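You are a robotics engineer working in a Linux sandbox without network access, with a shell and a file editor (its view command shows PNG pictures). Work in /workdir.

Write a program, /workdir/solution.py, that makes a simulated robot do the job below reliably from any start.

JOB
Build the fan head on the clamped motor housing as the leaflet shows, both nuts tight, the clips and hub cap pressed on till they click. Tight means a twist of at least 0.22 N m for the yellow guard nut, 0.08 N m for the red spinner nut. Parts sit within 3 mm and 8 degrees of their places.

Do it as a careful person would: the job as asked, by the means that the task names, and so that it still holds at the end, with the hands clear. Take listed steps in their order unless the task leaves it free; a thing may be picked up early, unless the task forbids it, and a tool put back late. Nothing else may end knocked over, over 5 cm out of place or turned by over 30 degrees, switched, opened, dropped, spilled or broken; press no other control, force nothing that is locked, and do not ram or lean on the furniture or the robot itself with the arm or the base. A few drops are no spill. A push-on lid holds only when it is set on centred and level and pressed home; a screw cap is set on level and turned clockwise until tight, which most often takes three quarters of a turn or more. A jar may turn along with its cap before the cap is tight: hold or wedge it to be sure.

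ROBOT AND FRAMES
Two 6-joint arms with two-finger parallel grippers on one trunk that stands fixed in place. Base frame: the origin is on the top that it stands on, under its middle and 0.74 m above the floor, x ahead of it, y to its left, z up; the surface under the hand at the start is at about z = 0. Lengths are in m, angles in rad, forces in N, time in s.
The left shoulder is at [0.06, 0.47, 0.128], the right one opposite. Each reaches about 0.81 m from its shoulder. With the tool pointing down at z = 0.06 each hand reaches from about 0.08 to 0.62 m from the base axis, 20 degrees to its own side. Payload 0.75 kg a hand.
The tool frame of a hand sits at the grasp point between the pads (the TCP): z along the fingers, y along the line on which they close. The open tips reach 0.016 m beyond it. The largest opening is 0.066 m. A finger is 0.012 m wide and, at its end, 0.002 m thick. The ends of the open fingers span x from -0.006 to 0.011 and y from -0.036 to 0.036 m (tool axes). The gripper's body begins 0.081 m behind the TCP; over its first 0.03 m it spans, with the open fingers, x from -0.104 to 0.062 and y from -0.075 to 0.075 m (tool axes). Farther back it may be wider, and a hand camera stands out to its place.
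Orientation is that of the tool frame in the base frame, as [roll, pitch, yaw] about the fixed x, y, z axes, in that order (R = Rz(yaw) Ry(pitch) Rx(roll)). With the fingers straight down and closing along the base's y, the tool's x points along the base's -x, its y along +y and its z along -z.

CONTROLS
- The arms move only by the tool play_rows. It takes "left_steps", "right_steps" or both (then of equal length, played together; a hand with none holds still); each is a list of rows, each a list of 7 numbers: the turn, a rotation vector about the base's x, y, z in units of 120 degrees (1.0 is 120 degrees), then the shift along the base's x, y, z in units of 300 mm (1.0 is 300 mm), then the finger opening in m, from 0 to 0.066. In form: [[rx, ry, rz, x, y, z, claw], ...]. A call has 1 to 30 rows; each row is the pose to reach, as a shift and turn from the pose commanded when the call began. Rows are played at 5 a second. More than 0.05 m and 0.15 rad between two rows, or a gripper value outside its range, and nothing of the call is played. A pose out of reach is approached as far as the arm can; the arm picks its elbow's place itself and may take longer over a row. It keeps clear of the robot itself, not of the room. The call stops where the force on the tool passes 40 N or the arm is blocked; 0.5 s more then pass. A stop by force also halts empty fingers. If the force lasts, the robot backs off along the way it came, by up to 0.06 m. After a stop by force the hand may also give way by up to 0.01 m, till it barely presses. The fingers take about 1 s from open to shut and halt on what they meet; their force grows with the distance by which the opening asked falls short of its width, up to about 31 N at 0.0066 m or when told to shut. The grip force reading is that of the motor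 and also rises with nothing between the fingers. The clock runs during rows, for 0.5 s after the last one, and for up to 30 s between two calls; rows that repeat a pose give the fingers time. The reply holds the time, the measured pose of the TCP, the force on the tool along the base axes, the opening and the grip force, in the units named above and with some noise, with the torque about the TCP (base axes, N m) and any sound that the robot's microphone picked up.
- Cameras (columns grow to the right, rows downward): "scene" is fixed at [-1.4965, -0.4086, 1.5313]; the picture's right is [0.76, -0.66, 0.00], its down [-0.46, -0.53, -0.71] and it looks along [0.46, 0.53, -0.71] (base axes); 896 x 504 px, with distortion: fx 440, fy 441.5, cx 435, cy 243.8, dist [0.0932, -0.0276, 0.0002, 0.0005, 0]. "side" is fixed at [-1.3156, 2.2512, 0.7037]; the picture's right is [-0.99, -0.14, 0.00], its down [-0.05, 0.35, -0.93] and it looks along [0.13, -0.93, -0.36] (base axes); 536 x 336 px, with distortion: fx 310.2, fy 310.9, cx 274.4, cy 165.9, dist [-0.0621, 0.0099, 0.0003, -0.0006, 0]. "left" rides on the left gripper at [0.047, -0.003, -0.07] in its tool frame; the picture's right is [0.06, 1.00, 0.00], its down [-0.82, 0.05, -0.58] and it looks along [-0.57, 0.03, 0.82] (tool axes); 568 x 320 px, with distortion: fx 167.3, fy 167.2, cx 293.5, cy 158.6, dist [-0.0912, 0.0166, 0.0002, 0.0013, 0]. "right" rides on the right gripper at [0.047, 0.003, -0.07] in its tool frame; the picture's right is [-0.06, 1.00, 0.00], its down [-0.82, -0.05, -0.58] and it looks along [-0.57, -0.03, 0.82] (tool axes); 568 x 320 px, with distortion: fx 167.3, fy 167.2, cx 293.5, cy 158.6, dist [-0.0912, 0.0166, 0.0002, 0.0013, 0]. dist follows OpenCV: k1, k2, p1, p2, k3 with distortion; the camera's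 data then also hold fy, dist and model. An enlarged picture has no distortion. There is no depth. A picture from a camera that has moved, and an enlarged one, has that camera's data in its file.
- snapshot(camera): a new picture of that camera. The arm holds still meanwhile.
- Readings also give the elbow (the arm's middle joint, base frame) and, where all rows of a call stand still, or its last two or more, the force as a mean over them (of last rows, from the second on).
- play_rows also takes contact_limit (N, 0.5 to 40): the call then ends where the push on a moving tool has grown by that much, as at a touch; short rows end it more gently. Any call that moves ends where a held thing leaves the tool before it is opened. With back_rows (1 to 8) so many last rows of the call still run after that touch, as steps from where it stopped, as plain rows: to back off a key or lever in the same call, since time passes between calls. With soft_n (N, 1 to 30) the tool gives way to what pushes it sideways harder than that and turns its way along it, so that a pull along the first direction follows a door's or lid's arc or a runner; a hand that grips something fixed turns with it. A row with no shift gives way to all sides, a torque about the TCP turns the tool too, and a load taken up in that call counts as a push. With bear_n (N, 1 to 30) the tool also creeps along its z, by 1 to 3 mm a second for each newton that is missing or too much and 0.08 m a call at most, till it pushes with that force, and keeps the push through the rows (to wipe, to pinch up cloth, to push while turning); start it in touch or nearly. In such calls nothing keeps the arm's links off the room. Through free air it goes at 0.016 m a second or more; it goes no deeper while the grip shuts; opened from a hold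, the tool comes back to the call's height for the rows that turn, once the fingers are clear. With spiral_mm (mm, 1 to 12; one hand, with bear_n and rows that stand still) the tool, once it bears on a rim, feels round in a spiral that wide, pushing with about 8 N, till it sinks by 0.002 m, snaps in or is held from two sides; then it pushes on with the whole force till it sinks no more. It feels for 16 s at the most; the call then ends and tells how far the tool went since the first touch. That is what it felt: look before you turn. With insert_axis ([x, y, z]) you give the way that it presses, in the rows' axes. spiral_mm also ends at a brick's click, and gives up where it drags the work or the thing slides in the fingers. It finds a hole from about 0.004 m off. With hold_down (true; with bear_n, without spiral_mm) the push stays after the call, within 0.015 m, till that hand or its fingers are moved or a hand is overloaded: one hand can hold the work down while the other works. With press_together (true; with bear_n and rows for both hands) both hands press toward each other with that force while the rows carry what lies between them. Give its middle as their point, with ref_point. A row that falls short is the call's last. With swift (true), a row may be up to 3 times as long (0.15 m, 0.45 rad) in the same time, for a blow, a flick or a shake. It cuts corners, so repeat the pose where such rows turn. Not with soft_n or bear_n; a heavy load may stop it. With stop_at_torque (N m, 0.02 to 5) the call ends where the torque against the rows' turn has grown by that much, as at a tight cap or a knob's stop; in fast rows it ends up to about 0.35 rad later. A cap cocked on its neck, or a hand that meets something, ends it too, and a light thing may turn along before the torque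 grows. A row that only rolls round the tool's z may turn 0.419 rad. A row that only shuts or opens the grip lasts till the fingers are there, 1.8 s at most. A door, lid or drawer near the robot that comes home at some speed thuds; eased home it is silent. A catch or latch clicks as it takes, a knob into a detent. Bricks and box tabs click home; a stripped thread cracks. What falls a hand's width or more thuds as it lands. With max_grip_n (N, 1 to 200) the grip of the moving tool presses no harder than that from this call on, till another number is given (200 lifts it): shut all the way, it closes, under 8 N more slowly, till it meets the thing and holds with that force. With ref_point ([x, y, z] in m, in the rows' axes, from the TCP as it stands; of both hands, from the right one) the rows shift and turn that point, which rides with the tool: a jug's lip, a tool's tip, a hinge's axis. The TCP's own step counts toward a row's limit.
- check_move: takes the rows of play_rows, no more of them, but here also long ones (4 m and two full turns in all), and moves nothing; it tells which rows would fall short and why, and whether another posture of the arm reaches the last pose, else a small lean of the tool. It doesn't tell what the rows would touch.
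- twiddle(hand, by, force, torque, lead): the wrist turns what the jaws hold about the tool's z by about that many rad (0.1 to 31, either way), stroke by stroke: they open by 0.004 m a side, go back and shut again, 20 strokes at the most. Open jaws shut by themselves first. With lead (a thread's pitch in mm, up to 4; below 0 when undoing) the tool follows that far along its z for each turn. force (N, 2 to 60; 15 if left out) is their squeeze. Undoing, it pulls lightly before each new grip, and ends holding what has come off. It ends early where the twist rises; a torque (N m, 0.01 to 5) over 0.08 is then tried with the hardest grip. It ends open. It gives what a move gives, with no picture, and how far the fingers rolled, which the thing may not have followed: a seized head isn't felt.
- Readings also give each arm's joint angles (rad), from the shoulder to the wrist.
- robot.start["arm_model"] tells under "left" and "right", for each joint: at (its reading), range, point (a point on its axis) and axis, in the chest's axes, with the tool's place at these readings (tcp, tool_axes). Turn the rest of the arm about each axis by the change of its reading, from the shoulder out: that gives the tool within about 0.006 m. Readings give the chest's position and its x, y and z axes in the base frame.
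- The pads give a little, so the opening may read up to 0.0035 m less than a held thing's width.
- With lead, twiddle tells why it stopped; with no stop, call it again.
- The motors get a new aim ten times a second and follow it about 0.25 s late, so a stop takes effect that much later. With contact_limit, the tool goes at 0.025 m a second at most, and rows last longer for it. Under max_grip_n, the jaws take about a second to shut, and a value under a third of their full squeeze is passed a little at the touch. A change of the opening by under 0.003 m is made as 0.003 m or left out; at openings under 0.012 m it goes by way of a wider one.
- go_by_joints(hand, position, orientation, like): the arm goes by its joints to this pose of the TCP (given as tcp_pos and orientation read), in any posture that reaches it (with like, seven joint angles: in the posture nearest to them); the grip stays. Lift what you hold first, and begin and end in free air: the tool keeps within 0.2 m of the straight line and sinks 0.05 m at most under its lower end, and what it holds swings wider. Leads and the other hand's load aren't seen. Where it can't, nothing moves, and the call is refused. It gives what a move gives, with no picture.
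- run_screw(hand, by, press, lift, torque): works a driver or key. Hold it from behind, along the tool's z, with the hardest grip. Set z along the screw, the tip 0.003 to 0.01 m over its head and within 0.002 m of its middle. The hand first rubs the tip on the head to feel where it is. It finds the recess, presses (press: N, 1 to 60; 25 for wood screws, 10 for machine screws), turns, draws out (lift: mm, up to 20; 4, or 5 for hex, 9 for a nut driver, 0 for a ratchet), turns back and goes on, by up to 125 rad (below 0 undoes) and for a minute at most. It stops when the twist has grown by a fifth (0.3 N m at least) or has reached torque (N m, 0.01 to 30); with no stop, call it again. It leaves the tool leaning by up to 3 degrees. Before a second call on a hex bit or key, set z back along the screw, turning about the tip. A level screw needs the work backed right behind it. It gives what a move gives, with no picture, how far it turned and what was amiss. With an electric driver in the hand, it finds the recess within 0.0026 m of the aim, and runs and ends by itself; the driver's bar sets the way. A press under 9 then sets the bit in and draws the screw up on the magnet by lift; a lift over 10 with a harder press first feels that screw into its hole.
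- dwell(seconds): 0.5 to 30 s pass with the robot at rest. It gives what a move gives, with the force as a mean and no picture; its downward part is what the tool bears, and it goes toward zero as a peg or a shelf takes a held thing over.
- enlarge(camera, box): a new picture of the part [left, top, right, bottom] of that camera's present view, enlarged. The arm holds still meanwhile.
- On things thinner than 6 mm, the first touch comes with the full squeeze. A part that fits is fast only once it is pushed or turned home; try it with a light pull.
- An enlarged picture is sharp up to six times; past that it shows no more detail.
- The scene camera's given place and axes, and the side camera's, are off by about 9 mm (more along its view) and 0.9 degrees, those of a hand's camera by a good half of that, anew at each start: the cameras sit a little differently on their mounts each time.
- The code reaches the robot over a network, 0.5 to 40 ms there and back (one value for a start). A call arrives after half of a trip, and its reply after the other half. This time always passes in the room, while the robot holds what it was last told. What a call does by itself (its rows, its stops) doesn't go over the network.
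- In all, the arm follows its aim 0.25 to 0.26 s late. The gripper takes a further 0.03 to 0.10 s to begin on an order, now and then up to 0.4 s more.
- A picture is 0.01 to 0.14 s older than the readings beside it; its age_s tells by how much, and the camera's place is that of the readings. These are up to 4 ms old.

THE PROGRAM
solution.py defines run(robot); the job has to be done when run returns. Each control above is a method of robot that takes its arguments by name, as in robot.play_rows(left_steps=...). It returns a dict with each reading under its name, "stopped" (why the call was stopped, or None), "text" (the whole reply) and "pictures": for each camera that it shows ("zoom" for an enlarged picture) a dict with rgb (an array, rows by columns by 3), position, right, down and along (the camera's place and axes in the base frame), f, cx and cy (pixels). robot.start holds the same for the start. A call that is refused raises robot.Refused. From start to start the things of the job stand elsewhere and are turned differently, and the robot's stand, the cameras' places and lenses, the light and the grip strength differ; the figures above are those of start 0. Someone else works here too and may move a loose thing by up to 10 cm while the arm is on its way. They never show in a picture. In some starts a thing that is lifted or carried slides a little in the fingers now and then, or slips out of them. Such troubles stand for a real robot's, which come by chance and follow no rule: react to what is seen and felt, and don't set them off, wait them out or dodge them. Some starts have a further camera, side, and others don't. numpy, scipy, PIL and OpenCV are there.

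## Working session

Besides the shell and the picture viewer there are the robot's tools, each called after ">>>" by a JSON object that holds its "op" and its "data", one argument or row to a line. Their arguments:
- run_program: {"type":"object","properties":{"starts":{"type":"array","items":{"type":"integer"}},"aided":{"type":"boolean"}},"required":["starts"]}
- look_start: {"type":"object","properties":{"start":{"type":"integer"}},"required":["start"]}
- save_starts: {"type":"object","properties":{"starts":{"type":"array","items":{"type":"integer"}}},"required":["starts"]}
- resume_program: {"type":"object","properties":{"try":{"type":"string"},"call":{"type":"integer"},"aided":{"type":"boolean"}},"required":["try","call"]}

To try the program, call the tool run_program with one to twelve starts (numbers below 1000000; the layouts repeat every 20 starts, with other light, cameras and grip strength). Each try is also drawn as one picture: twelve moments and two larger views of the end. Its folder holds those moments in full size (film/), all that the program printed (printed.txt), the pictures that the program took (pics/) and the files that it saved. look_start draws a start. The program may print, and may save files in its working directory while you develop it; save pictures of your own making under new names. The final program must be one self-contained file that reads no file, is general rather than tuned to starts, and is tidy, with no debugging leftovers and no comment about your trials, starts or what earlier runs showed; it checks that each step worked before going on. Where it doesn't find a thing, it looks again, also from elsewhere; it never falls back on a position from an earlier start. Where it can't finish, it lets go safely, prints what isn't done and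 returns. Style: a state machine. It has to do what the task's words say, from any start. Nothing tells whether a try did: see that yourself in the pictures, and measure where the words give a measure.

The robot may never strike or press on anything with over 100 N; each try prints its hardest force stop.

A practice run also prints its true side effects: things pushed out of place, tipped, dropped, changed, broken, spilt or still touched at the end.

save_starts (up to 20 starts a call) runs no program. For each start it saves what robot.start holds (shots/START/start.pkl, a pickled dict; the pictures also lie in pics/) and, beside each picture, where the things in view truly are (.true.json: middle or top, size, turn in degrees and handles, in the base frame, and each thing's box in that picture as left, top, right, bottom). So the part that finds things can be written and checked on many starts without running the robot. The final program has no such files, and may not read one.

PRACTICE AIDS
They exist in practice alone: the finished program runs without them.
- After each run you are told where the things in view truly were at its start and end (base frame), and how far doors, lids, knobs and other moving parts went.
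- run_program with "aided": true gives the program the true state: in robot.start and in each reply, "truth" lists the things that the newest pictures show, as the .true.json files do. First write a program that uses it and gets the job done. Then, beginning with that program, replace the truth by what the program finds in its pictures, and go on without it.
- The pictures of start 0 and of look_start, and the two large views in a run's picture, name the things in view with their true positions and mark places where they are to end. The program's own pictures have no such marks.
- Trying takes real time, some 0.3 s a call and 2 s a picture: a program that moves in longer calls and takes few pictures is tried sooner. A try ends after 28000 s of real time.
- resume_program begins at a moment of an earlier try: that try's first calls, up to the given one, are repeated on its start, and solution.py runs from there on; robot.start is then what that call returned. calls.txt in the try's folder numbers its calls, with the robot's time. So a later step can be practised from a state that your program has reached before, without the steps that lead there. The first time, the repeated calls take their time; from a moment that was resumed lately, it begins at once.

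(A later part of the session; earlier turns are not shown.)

```bash
cd /workdir && wc -l src/*.py dev/*.py && cat src/a_base.py src/b_shapes.py
```

```text
   192 src/a_base.py
   435 src/b_shapes.py
   176 src/c_fit.py
   140 src/d_world.py
   237 src/e_arm.py
   136 src/f_bench.py
   128 src/g_eyes.py
    11 dev/a2.py
    52 dev/a3.py
    36 dev/a4.py
   118 dev/ba.py
    26 dev/ba2.py
    77 dev/devlib.py
    13 dev/e1.py
    25 dev/e2.py
    23 dev/e3.py
    26 dev/e4.py
    23 dev/e5.py
    29 dev/e6.py
    25 dev/e7.py
    16 dev/e8.py
    15 dev/f1.py
    47 dev/f2.py
     9 dev/g1.py
    14 dev/g2.py
    18 dev/g3.py
    74 dev/geo.py
    16 dev/grid.py
    17 dev/h1.py
    14 dev/h2.py
    16 dev/h3.py
    25 dev/kin.py
     9 dev/lay.py
     7 dev/lay2.py
    42 dev/lin.py
    11 dev/lin2.py
    10 dev/mont.py
    37 dev/off.py
    17 dev/ortho.py
    14 dev/plot.py
    12 dev/sv.py
     8 dev/t.py
    31 dev/tcam.py
    12 dev/tr.py
    18 dev/x1.py
    20 dev/x2.py
    13 dev/x3.py
    52 dev/xlib.py
    66 dev/xp.py
  2588 total
import itertools
import math

import cv2
import numpy as np

UP = np.array([0.0, 0.0, 1.0])
JOINTS = [0, 1, 3, 4, 5, 6]
EDGE_NOISE = 0.8    # px


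# ---------------------------------------------------------------- poses

def turn(vector):
    return cv2.Rodrigues(np.asarray(vector, float))[0]


def turn_vector(matrix):
    return cv2.Rodrigues(np.ascontiguousarray(matrix))[0].ravel()


def pose(position=(0, 0, 0), rotation=None):
    result = np.eye(4)
    result[:3, 3] = position
    if rotation is not None:
        result[:3, :3] = rotation
    return result


def level_pose(x, y, z, yaw=0.0):
    return pose((x, y, z), turn(UP * yaw))


def inverse(frame):
    back = frame[:3, :3].T
    return pose(-back @ frame[:3, 3], back)


def apply(frame, points):
    return np.asarray(points, float) @ frame[:3, :3].T + frame[:3, 3]


def nudged(frame, step):
    """The frame after a step (shift, turn) given in its own axes."""
    return frame @ pose(step[:3], turn(step[3:]))


def step_between(first, second):
    relative = inverse(first) @ second
    return np.r_[relative[:3, 3], turn_vector(relative[:3, :3])]


def cross_matrix(v):
    return np.array([[0, -v[2], v[1]], [v[2], 0, -v[0]], [-v[1], v[0], 0]])


def carry_step(frame):
    """Matrix that restates a small step, given in a frame's own axes, in its parent's axes."""
    result = np.zeros((6, 6))
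    result[:3, :3] = result[3:, 3:] = frame[:3, :3]
    result[:3, 3:] = cross_matrix(frame[:3, 3]) @ frame[:3, :3]
    return result


def yaw_of(frame):
    return math.atan2(frame[1, 0], frame[0, 0])


def wrap(angle, period=2 * math.pi):
    return (angle + period / 2) % period - period / 2


def heading(angle):
    return np.array([math.cos(angle), math.sin(angle), 0.0])


def length(vector):
    return float(np.linalg.norm(vector))


def box_distance(beyond):
    """Distance from a box, given by how far a point lies beyond its faces along each axis."""
    return np.linalg.norm(np.maximum(beyond, 0), axis=-1) + np.minimum(beyond.max(-1), 0)


def pointing_down(yaw):
    """Tool axes with the fingers straight down and the camera looking towards `yaw`."""
    return turn(UP * yaw) @ np.diag([-1.0, 1.0, -1.0])


def camera_pose(picture):
    axes = np.array([picture['right'], picture['down'], picture['along']]).T
    return pose(picture['position'], turn(turn_vector(axes)))


def tool_reading(reply, side):
    roll, pitch, yaw = reply[side + '_orientation']
    axes = turn([0, 0, yaw]) @ turn([0, pitch, 0]) @ turn([roll, 0, 0])
    return pose(reply[side + '_tcp_pos'], axes)


class Chain:
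    """Kinematics of one arm."""

    def __init__(self, start, side):
        model = start['arm_model'][side]
        chest = np.array(start['chest position'])
        self.at = np.array(model['at'])[JOINTS]
        self.limits = np.array(model['range'])[JOINTS]
        self.points = np.array(model['point'])[JOINTS] + chest
        axes = np.array(model['axis'])[JOINTS]
        self.axes = axes / np.linalg.norm(axes, axis=1)[:, None]
        self.tool = pose(np.array(model['tcp']) + chest, turn(turn_vector(np.array(model['tool_axes']).T)))
        self.shoulder = self.points[1]

    def forward(self, angles):
        """Tool pose, its Jacobian (base axes, about the TCP) and the joints' places."""
        rotation, shift = np.eye(3), np.zeros(3)
        axes, points = np.empty((6, 3)), np.empty((6, 3))
        for i in range(6):
            axes[i] = rotation @ self.axes[i]
            points[i] = rotation @ self.points[i] + shift
            rotation = rotation @ turn(self.axes[i] * (angles[i] - self.at[i]))
            shift = points[i] - rotation @ self.points[i]
        tool = pose(shift, rotation) @ self.tool
        arms = tool[:3, 3] - points
        sweeps = axes[:, [1, 2, 0]] * arms[:, [2, 0, 1]] - axes[:, [2, 0, 1]] * arms[:, [1, 2, 0]]
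        return tool, np.vstack([sweeps.T, axes.T]), points

    def solve(self, tool, angles):
        """Joint angles near `angles` that give the tool pose, or None."""
        angles = np.array(angles, float)
        for _ in range(40):
            now, jacobian, _ = self.forward(angles)
            miss = np.r_[tool[:3, 3] - now[:3, 3], turn_vector(tool[:3, :3] @ now[:3, :3].T)]
            if np.abs(miss).max() < 2e-5:
                return angles
            step = np.linalg.solve(jacobian.T @ jacobian + 1e-6 * np.eye(6), jacobian.T @ miss)
            angles += step * min(1.0, 0.4 / np.abs(step).max())
        return None


class View:
    """One picture of a hand camera, with the motor angles at which it was taken."""

    def __init__(self, picture, calibration=None, angles=None, opening=None):
        self.rgb = np.asarray(picture['rgb'], np.float32)
        self.height, self.width = self.rgb.shape[:2]
        self.focal = np.array([picture['f'], picture.get('fy', picture['f'])])
        self.centre = np.array([picture['cx'], picture['cy']])
        self.dist = picture.get('dist')
        self.calibration, self.angles, self.opening = calibration, angles, opening
        self.maps = {}

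    @property
    def camera(self):
        return self.calibration.tool(self.angles) @ self.calibration.mount

    def project(self, points):
        """Pixels of points given in the camera's axes."""
        flat = points[..., :2] / np.maximum(points[..., 2:], 1e-3)
        if self.dist is not None:
            k1, k2, p1, p2, _ = self.dist
            a, b = flat[..., 0], flat[..., 1]
            r2 = a * a + b * b
            gain = 1 + k1 * r2 + k2 * r2 * r2
            flat = np.stack([a * gain + 2 * p1 * a * b + p2 * (r2 + 2 * a * a),
                             b * gain + p1 * (r2 + 2 * b * b) + 2 * p2 * a * b], -1)
        return flat * self.focal + self.centre

    def rays(self, pixels):
        """Directions, in the camera's axes, of the given pixels."""
        pixels = np.asarray(pixels, float)
        flat = (pixels - self.centre) / self.focal
        ones = np.ones(flat.shape[:-1] + (1,))
        for _ in range(0 if self.dist is None else 12):
            flat = flat + (pixels - self.project(np.concatenate([flat, ones], -1))) / self.focal
        return np.concatenate([flat, ones], -1)

    def inside(self, pixels, margin=0.0):
        u, v = pixels[..., 0], pixels[..., 1]
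        return (u >= margin) & (v >= margin) & (u <= self.width - 1 - margin) & (v <= self.height - 1 - margin)

    def sample(self, pixels, image=None):
        pixels = np.clip(pixels, -1e4, 1e4).astype(np.float32)
        return cv2.remap(self.rgb if image is None else image, pixels[..., 0], pixels[..., 1],
                         cv2.INTER_LINEAR, borderMode=cv2.BORDER_REPLICATE)

    def smoothed(self, kind, blur=1.0):
        if kind not in self.maps:
            self.maps[kind] = colour_map(cv2.GaussianBlur(self.rgb, (0, 0), 0.7), kind).astype(np.float32)
        return cv2.GaussianBlur(self.maps[kind], (0, 0), 0.6 * blur)

# ---------------------------------------------------------------- shapes
# Each shape draws, in its own frame (origin under its middle, z up), the edges that an eye sees of it.
# An edge's kind names what its inner side has more of than its outer side.

class Outline:
    def __init__(self, eye):
        self.eye = eye
        self.pieces = []

    def add(self, points, along, outward, kind, seen=True):
        size = points.shape
        self.pieces.append((points, np.broadcast_to(along, size), np.broadcast_to(outward, size),
                            np.full(size[0], kind, object), np.broadcast_to(seen, size[0])))

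    def ring(self, radius, z, kind, half=None, at=(0.0, 0.0), count=40, hole=False, where=None):
        """A level circle; `half` keeps only its 'near' or its 'far' side."""
        angles = (np.arange(count) + 0.5) * 2 * math.pi / count
        radial = np.c_[np.cos(angles), np.sin(angles), np.zeros(count)]
        points = radial * radius + [at[0], at[1], z]
        sight = self.eye - points
        facing = np.sum(sight * radial, 1) / np.linalg.norm(sight, axis=1)
        seen = {None: True, 'near': facing > 0.08, 'far': facing < -0.01}[half]
        if where is not None:
            seen = seen & where(angles)
        self.add(points, np.cross(UP, radial), -radial if hole else radial, kind, seen)

    def line(self, first, second, outward, kind, count=8, seen=True):
        first, second = np.array(first, float), np.array(second, float)
        share = (np.arange(count)[:, None] + 0.5) / count
        self.add(first + share * (second - first), (second - first) / length(second - first), outward, kind, seen)

    def flanks(self, radius, low, high, kind, at=(0.0, 0.0), count=6):
        """The two side edges of an upright cylinder."""
        away = self.eye[:2] - at
        spread = math.acos(min(1.0, radius / max(length(away), 1e-6)))
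        steep = length(away) - radius > 0.15 * abs(self.eye[2] - high)
        for side in (-1, 1):
            radial = heading(math.atan2(away[1], away[0]) + side * spread)
            foot = radial * radius + [at[0], at[1], 0]
            self.line(foot + UP * low, foot + UP * high, radial, kind, count, steep)

    def drum(self, radius, height, kind, bevel=0.0):
        """The silhouette of a standing cylinder with a bevelled top edge."""
        self.ring(radius, height - bevel, kind, 'far')
        self.ring(radius, 0.0, kind, 'near')
        self.flanks(radius, 0.001, height - bevel - 0.001, kind)

    def arrays(self):
        return [np.concatenate(column) for column in zip(*self.pieces)]


def around(count, distance, angle, radius, low, high):
    """Upright cylinders, evenly spaced on a circle."""
    return [(*heading(angle + 2 * math.pi * i / count)[:2] * distance, radius, low, high) for i in range(count)]


def behind_cylinders(cylinders, eye, points, margin=0.0):
    """Which points lie behind one of the upright cylinders; all in the cylinders' frame."""
    hidden = np.zeros(len(points), bool)
    sight = eye - points
    rise = np.where(np.abs(sight[:, 2]) < 1e-6, 1e-6, sight[:, 2])
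    for x, y, radius, low, high in cylinders:
        ends = (np.array([[low - margin], [high + margin]]) - points[:, 2]) / rise
        first, last = np.maximum(ends.min(0), 0), np.minimum(ends.max(0), 1)
        offset = points[:, :2] - [x, y]
        nearest = -np.sum(offset * sight[:, :2], 1) / (np.sum(sight[:, :2] ** 2, 1) + 1e-12)
        gap = offset + np.clip(nearest, first, last)[:, None] * sight[:, :2]
        hidden |= (first < last) & (np.linalg.norm(gap, axis=1) < radius + margin)
    return hidden


def behind_block(faces, eye, points, margin=0.0):
    """Which points lie behind a convex block, whose faces are given as outward normal and distance."""
    faces = np.array(faces, float)
    pace = (points - eye) @ faces[:, :3].T + 1e-12
    meets = (faces[:, 3] + margin - faces[:, :3] @ eye) / pace
    return np.where(pace < 0, meets, 0).max(1) < np.where(pace > 0, meets, 1).min(1)


class Cue:
    """What gives a shape away from afar: a colour at some height, in rings (inner, outer, weight) round its middle."""

    def __init__(self, kind, height, *rings):
        self.kind, self.height, self.rings = kind, height, rings

    def stencil(self, x, y):
        radius = np.hypot(x, y)
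        return [((inner <= radius) & (radius < outer), weight) for inner, outer, weight in self.rings]


class StripCue(Cue):
    """The same for a straight edge across x: the rings are strips, and the ends count, too."""

    def __init__(self, kind, half, *strips):
        super().__init__(kind, 0.0, *strips)
        self.half = half

    def stencil(self, x, y):
        areas = [((near <= x) & (x < far) & (np.abs(y) < self.half), weight) for near, far, weight in self.rings]
        return areas + [((0 <= x) & (x < 0.02) & (np.abs(y - side * (self.half + 0.025)) < 0.015), -0.3) for side in (-1, 1)]


class Hold:
    """How a part is gripped: its width there, how low the finger tips may go, and how high they touch it."""

    def __init__(self, width, floor, depth, spare=0.012, out=0.0, sag=0.02):
        self.width, self.floor, self.depth = width, floor, depth
        self.out, self.sag = out, sag       # how far off its middle it is gripped, and how far it may then droop
        self.opening = min(width + spare, 0.066)


class Fit:
    """How a part goes on its base. `z` and `yaw` give its seat there; the other heights are above that seat:
    it is lowered from `clear`, meets its mate at `mouth`, and comes to `rest` before it is screwed or pressed home."""

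    def __init__(self, z, mouth, clear=0.0, rest=0.0, yaw=0.0, thread=None, snaps=False):
        self.z, self.mouth, self.clear, self.rest, self.yaw = z, mouth, max(mouth, clear), rest, yaw
        self.thread, self.snaps = thread, snaps


class Thread:
    """A nut's pitch, and the twists as the wrist reads them: that end its run, that will do, and that is aimed at."""

    def __init__(self, pitch, snug, enough, aim):
        self.pitch, self.snug, self.enough, self.aim = pitch, snug, enough, aim


class Shape:
    period = None   # turn about z after which it looks the same; None if it is round
    solids = ()     # upright cylinders (x, y, radius, low, high) that hide its own edges
    bulk = ()       # upright cylinders that enclose it
    keyed = None    # turn about z after which it fits its seat again; None if it fits at any turn
    fit = None
    rough = 0.00015     # how far its true edges stray from the drawn ones

    def hide(self, eye, points, margin=0.0):
        """Which of the points, given in its frame, lie behind it."""
        return behind_cylinders(self.solids or self.bulk, eye, points, margin)

    def distance(self, points):
        """How far each of the points, given in its frame, is from it."""
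        x, y, radius, low, high = np.array(self.bulk).T[:, :, None]
        aside = np.hypot(points[:, 0] - x, points[:, 1] - y) - radius
        above = np.maximum(points[:, 2] - high, low - points[:, 2])
        return box_distance(np.stack([aside, above], -1)).min(0)


class Housing(Shape):
    name = 'motor housing'
    period = math.pi
    board_x, board_y, board_z = 0.0596, 0.0697, 0.0133
    radius, shoulder = 0.0356, 0.0688
    bore, neck, top = 0.0153, 0.0188, 0.0857
    size = 0.085
    cue = Cue('pale', shoulder, (0, 0.034, 1), (0.048, 0.062, -1))
    solids = ((0, 0, 0.034, 0.045, 0.071), (0, 0, 0.032, 0.015, 0.045), (0, 0, 0.0185, 0.073, 0.086),
              (0.040, 0, 0.018, 0.032, 0.060), (-0.008, 0.043, 0.020, 0.015, 0.042), (0.008, 0.043, 0.020, 0.015, 0.042),
              (-0.008, -0.043, 0.020, 0.015, 0.042), (0.008, -0.043, 0.020, 0.015, 0.042))
    bulk = [(0, 0, radius, 0, 0.072), (0, 0, neck, 0, top), (0.036, 0, 0.02, 0.03, 0.062)] + around(2, 0.044, math.pi / 2, 0.03, 0, 0.043)

    def distance(self, points):
        board = box_distance(np.abs(points) - [self.board_x, self.board_y, self.board_z])
        return np.minimum(board, super().distance(points))

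    def draw(self, out):
        x, y, z = self.board_x, self.board_y, self.board_z
        for side in (-1, 1):
            out.line((side * x, -y, z), (side * x, y, z), (side, 0, 0), 'bright', 20)
            out.line((-x, side * y, z), (x, side * y, z), (0, side, 0), 'bright', 20)
        out.ring(self.radius, self.shoulder, 'white', 'far', count=56, where=lambda a: np.cos(a) < 0.85)
        out.ring(self.radius, self.shoulder, 'white', 'near', count=40, where=lambda a: np.cos(a) < 0.85)
        out.ring(self.bore, self.top, 'white', hole=True, count=32)


class RearGuard(Shape):
    name = 'grey rear guard'
    period = keyed = math.pi / 2
    plate, plate_z, hole = 0.041, 0.0036, 0.0206
    rim_in, rim_out, rim_z = 0.0922, 0.0966, 0.0307
    tab_end, tab_half, tab_z = 0.1159, 0.0089, 0.0302
    pin_ring, pin_radius, pin_top, top = 0.107, 0.003, 0.044, 0.044
    size = 0.118
    cue = Cue('pale', 0.02, (0, 0.016, -0.3), (0.026, 0.098, 1.6), (0.106, 0.125, -1.3))
    bulk = ([(0, 0, rim_out, 0, rim_z)] + around(4, pin_ring, math.pi / 4, 0.011, 0.026, tab_z)
            + around(4, pin_ring, math.pi / 4, pin_radius, tab_z, pin_top))
    hold = Hold(rim_out - rim_in, 0.0205, 0.009, out=(rim_in + rim_out) / 2, sag=0.12)
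    fit = Fit(0.070, 0.0157, clear=0.0555)

    def hide(self, eye, points, margin=0.0):
        """The plate hides what lies under it, but for its hole."""
        share = (self.plate_z - points[:, 2:]) / (eye[2] - points[:, 2:] + 1e-12)
        crossing = points + share * (eye - points)
        return ((share[:, 0] > 0) & (np.hypot(crossing[:, 0], crossing[:, 1]) < self.plate + margin)
                & (np.abs(crossing[:, :2]).max(1) > self.hole - margin))

    def draw(self, out):
        def between_tabs(angles):
            return np.abs(wrap(angles - math.pi / 4, math.pi / 2)) > 0.14
        out.ring(self.rim_out, self.rim_z, 'white', 'far', count=96, where=between_tabs)
        out.ring(self.rim_out, self.rim_z, 'white', 'near', count=64, where=between_tabs)
        out.ring(self.rim_in, self.rim_z, 'white', count=64, hole=True)
        for quarter in range(4):
            normal, side = heading(quarter * math.pi / 2), heading((quarter + 1) * math.pi / 2)
            middle = normal * self.hole + UP * self.plate_z
            out.line(middle - side * 0.018, middle + side * 0.018, -normal, 'white', 8)
            radial, across = heading((quarter + 0.5) * math.pi / 2), heading((quarter + 1.5) * math.pi / 2)
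            root, end = radial * (self.rim_out + 0.003) + UP * self.tab_z, radial * self.tab_end + UP * self.tab_z
            out.line(end - across * 0.007, end + across * 0.007, radial, 'white', 4)
            for sign in (-1, 1):
                edge = sign * across * self.tab_half
                out.line(root + edge, end + edge - radial * 0.001, sign * across, 'white', 5)


class FrontGuard(Shape):
    name = 'white front guard'
    period = keyed = math.pi / 2
    rim_out, rim_z, rim_low = 0.0966, 0.0059, 0.0053
    eye_ring, eye_out, eye_in, eye_z = 0.107, 0.0091, 0.0033, 0.0036
    boss, boss_low, boss_edge, top = 0.0168, 0.040, 0.049, 0.051
    size = 0.117
    cue = Cue('pale', 0.02, (0, 0.025, 0.3), (0.026, 0.094, 1.0), (0.106, 0.125, -1.3))
    solids = ((0, 0, 0.085, 0.008, 0.022), (0, 0, 0.06, 0.022, 0.036), (0, 0, 0.0165, 0.042, 0.050))
    bulk = ([(0, 0, rim_out, 0, 0.012), (0, 0, 0.093, 0, 0.022), (0, 0, 0.084, 0, 0.030), (0, 0, 0.068, 0, 0.037),
             (0, 0, 0.045, 0, boss_low), (0, 0, boss, 0, top)] + around(4, eye_ring, math.pi / 4, eye_out, 0, eye_z))
    hold = Hold(2 * boss, 0.0425, 0.006)
    fit = Fit(0.031, 0.013, clear=0.031)

    def draw(self, out):
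        def between_eyes(angles):
            return np.abs(wrap(angles - math.pi / 4, math.pi / 2)) > 0.1
        out.ring(self.rim_out, self.rim_z, 'white', 'far', count=80, where=between_eyes)
        out.ring(self.rim_out, self.rim_low, 'white', 'near', count=80, where=between_eyes)
        out.ring(self.boss, self.boss_edge, 'white', 'near', count=32)
        for quarter in range(4):
            angle = (quarter + 0.5) * math.pi / 2
            at = heading(angle)[:2] * self.eye_ring
            out.ring(self.eye_out, self.eye_z, 'white', at=at, count=16, where=lambda a: np.cos(a - angle) > -0.6)
            out.ring(self.eye_in, self.eye_z, 'white', at=at, count=10, hole=True)


class Motor(Shape):
    name = 'fan motor'
    period = keyed = math.pi
    radius, flat, body_top, bevel, foot, foot_inset = 0.014, 0.011, 0.0371, 0.001, 0.0035, 0.0002
    collar, collar_top = 0.0079, 0.0472
    shaft, top = 0.0028, 0.077
    size = 0.014
    cue = Cue('brass', 0.044, (0, 0.008, 1), (0.013, 0.022, -1))
    solids = ((0, 0, 0.0072, 0.039, 0.047), (0, 0, 0.0032, 0.047, 0.077))
    bulk = [(0, 0, radius, 0, body_top), (0, 0, collar, 0, collar_top), (0, 0, shaft, 0, top)]
    hold = Hold(2 * collar, 0.0395, 0.007)
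    fit = Fit(0.0485, 0.0372, yaw=math.pi / 2)

    def draw(self, out):
        out.ring(self.collar, self.collar_top, 'brass', 'far', count=24)
        out.ring(self.collar, self.body_top, 'brass', 'near', count=24)
        out.flanks(self.collar, self.body_top + 0.001, self.collar_top - 0.001, 'brass', count=5)
        self.section(out, 0.0, self.body_top - self.bevel, 'grey', None)
        self.section(out, self.foot_inset, 0.0, 'dark', 'near')

    def section(self, out, inset, z, kind, half):
        """The outline of the body: a circle with two flats."""
        out.ring(self.radius - inset, z, kind, half, count=48, where=lambda a: np.abs(np.sin(a)) < 0.74)
        for side in (-1, 1):
            y = side * (self.flat - inset)
            out.line((-0.0075, y, z), (0.0075, y, z), (0, side, 0), kind, 10, half is None or side * (out.eye[1] - y) > 0.01)


class GuardNut(Shape):
    name = 'yellow guard nut'
    radius, bore, top, bevel, crown = 0.0263, 0.0195, 0.0121, 0.0007, 0.0255
    size, rough = radius, 0.0003
    cue = Cue('yellow', 0.008, (0, 0.012, -0.5), (0.018, 0.027, 1), (0.033, 0.042, -0.5))
    bulk = [(0, 0, radius, 0, top)]
    hold = Hold(2 * radius, 0.0045, 0.007, spare=0.014)
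    fit = Fit(0.0738, 0.0119, clear=0.0517, rest=0.008, thread=Thread(0.0025, 0.15, 0.3, 0.42))

    def draw(self, out):
        out.drum(self.radius, self.top, 'yellow', self.bevel)
        out.ring(self.bore, self.top, 'yellow', 'near', hole=True, where=lambda a: self.sees_through(out.eye, a, 1))
        out.ring(self.bore, 0.0, 'yellow', 'far', hole=True, where=lambda a: self.sees_through(out.eye, a, 0))
        out.ring(self.bore, self.top, 'bright', 'far', hole=True)

    def sees_through(self, eye, angles, level):
        points = np.c_[np.cos(angles) * self.bore, np.sin(angles) * self.bore, np.full(len(angles), level * self.top)]
        sight = eye - points
        other = points + sight * (1 - 2 * level) * self.top / sight[:, 2:]
        return np.linalg.norm(other[:, :2], axis=1) < self.bore - 0.001


class Rotor(Shape):
    name = 'teal rotor'
    period = 2 * math.pi / 3
    hub, bore, top, bevel = 0.0159, 0.00315, 0.01936, 0.00165
    blade = np.array([[17.5, 12.6, 10.1], [29.4, 24.0, 10.5], [42.8, 38.2, 10.0], [52.9, 42.1, 9.4], [64.1, 38.3, 8.1],
                      [73.6, 26.1, 6.7], [77.3, 8.7, 5.2], [73.3, -7.5, 3.6], [65.2, -17.0, 2.7], [54.6, -21.6, 2.3],
                      [39.5, -20.6, 1.9], [18.7, -12.4, 1.8]]) / 1000
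    size = 0.079
    cue = Cue('teal', 0.008, (0, 0.016, 0.5), (0.035, 0.072, 1.0), (0.083, 0.1, -1.5))
    solids = ((0, 0, 0.0135, 0.001, 0.018),)
    bulk = [(0, 0, hub, 0, top)] + around(3, 0.05, 0.2, 0.032, 0, 0.0105)
    hold = Hold(2 * hub, 0.0120, 0.0065)
    fit = Fit(0.0472, 0.0298)

    def draw(self, out):
        out.ring(self.bore, self.top, 'bright', hole=True, count=24)
        out.ring(self.hub, self.top - self.bevel, 'bright', 'near', count=32)
        for third in range(3):
            corners = self.blade @ turn(UP * third * self.period).T
            for first, second in zip(corners, corners[1:]):
                out.line(first, second, np.cross(UP, second - first) / length(second - first), 'teal', 3)


class SpinnerNut(Shape):
    name = 'red spinner nut'
    radius, top, bevel = 0.0121, 0.015, 0.0034
    size, rough = radius, 0.0004
    cue = Cue('red', 0.009, (0, 0.011, 1), (0.018, 0.027, -1))
    bulk = [(0, 0, radius, 0, top)]
    hold = Hold(2 * radius, 0.0035, 0.008)
    fit = Fit(0.0203, 0.0095, rest=0.007, thread=Thread(0.00125, 0.08, 0.13, 0.2))

    def draw(self, out):
        out.drum(self.radius, self.top, 'red', self.bevel)


class Clip(Shape):
    name = 'blue guard clip'
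    radius, top, bevel = 0.00745, 0.014, 0.0017
    size = radius
    cue = Cue('blue', 0.008, (0, 0.007, 1), (0.014, 0.022, -1))
    bulk = [(0, 0, radius, 0, top)]
    hold = Hold(2 * radius, 0.004, 0.008)
    fit = Fit(0.035, 0.009, rest=0.007, snaps=True)

    def draw(self, out):
        out.drum(self.radius, self.top, 'blue', self.bevel)
        out.ring(self.radius, self.top - self.bevel, 'bright', 'near', count=24)


class HubCap(Shape):
    name = 'teal hub cap'
    radius, top, bevel = 0.0214, 0.0144, 0.0015
    badge_in, badge_out, badge_z = 0.0109, 0.0140, 0.0144
    size = radius
    cue = Cue('teal', 0.009, (0, 0.02, 1), (0.028, 0.04, -2))
    bulk = [(0, 0, radius, 0, top)]
    hold = Hold(2 * radius, 0.004, 0.008)
    fit = Fit(0.0402, 0.0108, rest=0.0018, snaps=True)

    def draw(self, out):
        out.drum(self.radius, self.top, 'teal', self.bevel)
        out.ring(self.badge_in, self.badge_z, 'teal', count=24)
        out.ring(self.badge_out, self.badge_z, 'teal', count=24, hole=True)


class Leaflet(Shape):
    """The card leans back along its x; its origin is the middle of its foot."""
    name = 'leaflet'
    period = 0.6
    half, top, slant, prop = 0.21, 0.265, 0.45, 0.193
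    size, rough = 0.25, 0.001
    cue = StripCue('pale', half, (0.002, 0.07, 1), (-0.04, -0.002, -1))

    def draw(self, out):
        crest = np.array([self.top * math.tan(self.slant), 0, self.top])
        left = np.array([0, self.half, 0])
        out.line(-left, left, -crest, 'white', 40)
        out.line(crest - left, crest + left, crest, 'white', 16)
        for side in (-1, 1):
            out.line(side * left, side * left + crest * 0.25, side * left, 'white', 10)
            out.line(side * left + crest * 0.25, side * left + crest, side * left, 'white', 10)

    def hide(self, eye, points, margin=0.0):
        faces = [(-math.cos(self.slant), 0, math.sin(self.slant), 0), (1, 0, 0, self.prop),
                 (0, 1, 0, self.half), (0, -1, 0, self.half), (0, 0, 1, self.top)]
        return behind_block(faces, eye, points, margin)

    def distance(self, points):
        x, y, z = points.T
        before = z * math.sin(self.slant) - x * math.cos(self.slant)
        return box_distance(np.c_[np.maximum(before, x - self.prop), np.abs(y) - self.half, z - self.top])


class Stand(Shape):
    """The robot's own mast and the feet of its arms."""
    size = top = 0.6
    bulk = [(0, 0, 0.03, 0, top), (0, 0, 0.055, 0, 0.03), (0.06, 0.47, 0.07, 0, 0.15), (0.06, -0.47, 0.07, 0, 0.15)]


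class Fingers(Shape):
    """The two finger ends, in the tool's frame."""
    name = 'fingers'
    period = math.pi
    tip, near, far, gap, thickness = 0.016, 0.0087, -0.0010, -0.00016, 0.002
    back_x, back_y, outer_x, outer_y = -0.362, 0.101, 0.198, 0.442     # slopes of the edges away from the tip

    def __init__(self, opening):
        self.opening = opening

    def draw(self, out):
        for side in (-1, 1):
            inner = side * (self.opening / 2 + self.gap)
            near, far = np.array([self.near, inner, self.tip]), np.array([self.far, inner, self.tip])
            corner = near + [0, side * self.thickness, 0]
            back = np.array([self.back_x, side * self.back_y, -1])
            outer = np.array([self.outer_x, side * self.outer_y, -1])
            out.line(near - [0.001, 0, 0], far + [0.001, 0, 0], UP, 'dark', 8)
            out.line(far + back * 0.002, far + back * 0.030, (-1, 0, 0), 'dark', 14)
            out.line(corner + outer * 0.001, corner + outer * 0.022, (0, side, 0), 'dark', 14)

    def hide(self, eye, points, margin=0.0006):
        hidden = np.zeros(len(points), bool)
        half = self.opening / 2
        for side in (-1, 1):
            finger = np.array([(0, 0, 1, 0), (-1, 0, -self.back_x, -self.far), (1, 0, self.outer_x, self.near),
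                               (0, -side, -self.back_y, -half), (0, side, self.outer_y, half + self.thickness)])
            finger[:, 3] += finger[:, 2] * self.tip
            carriage = [(1, 0, 0, 0.021), (0, 0, 1, -0.034), (0, -side, 0, -half - 0.012)]
            hidden |= behind_block(finger, eye, points, margin) | behind_block(carriage, eye, points, margin)
        return hidden

    def hull(self):
        """Points all over the fingers, the gripper's body and the wrist."""
        points = []
        for rise in (0, 0.004, 0.008, 0.013, 0.019, 0.026, 0.034, 0.044, 0.056, 0.07, 0.085):
            for x in np.linspace(self.far + self.back_x * rise, self.near + self.outer_x * rise, 3):
                for y in (0, min(self.thickness + self.outer_y * rise, 0.075 - self.opening / 2)):
                    points += [(x, side * (self.opening / 2 + y), self.tip - rise) for side in (-1, 1)]
        points += [(x, y, z) for x in np.linspace(-0.104, 0.062, 8) for y in np.linspace(-0.075, 0.075, 7)
                   for z in (-0.081, -0.125) if z > -0.1 or x in (-0.104, 0.062) or abs(y) == 0.075]
        points += [(x, y, -0.062) for x in (0.035, 0.066) for y in (-0.022, 0.022)]
        points += [(x, y, -0.21) for x in (-0.045, 0.045) for y in (-0.045, 0.045)]
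        return np.array(points)
```

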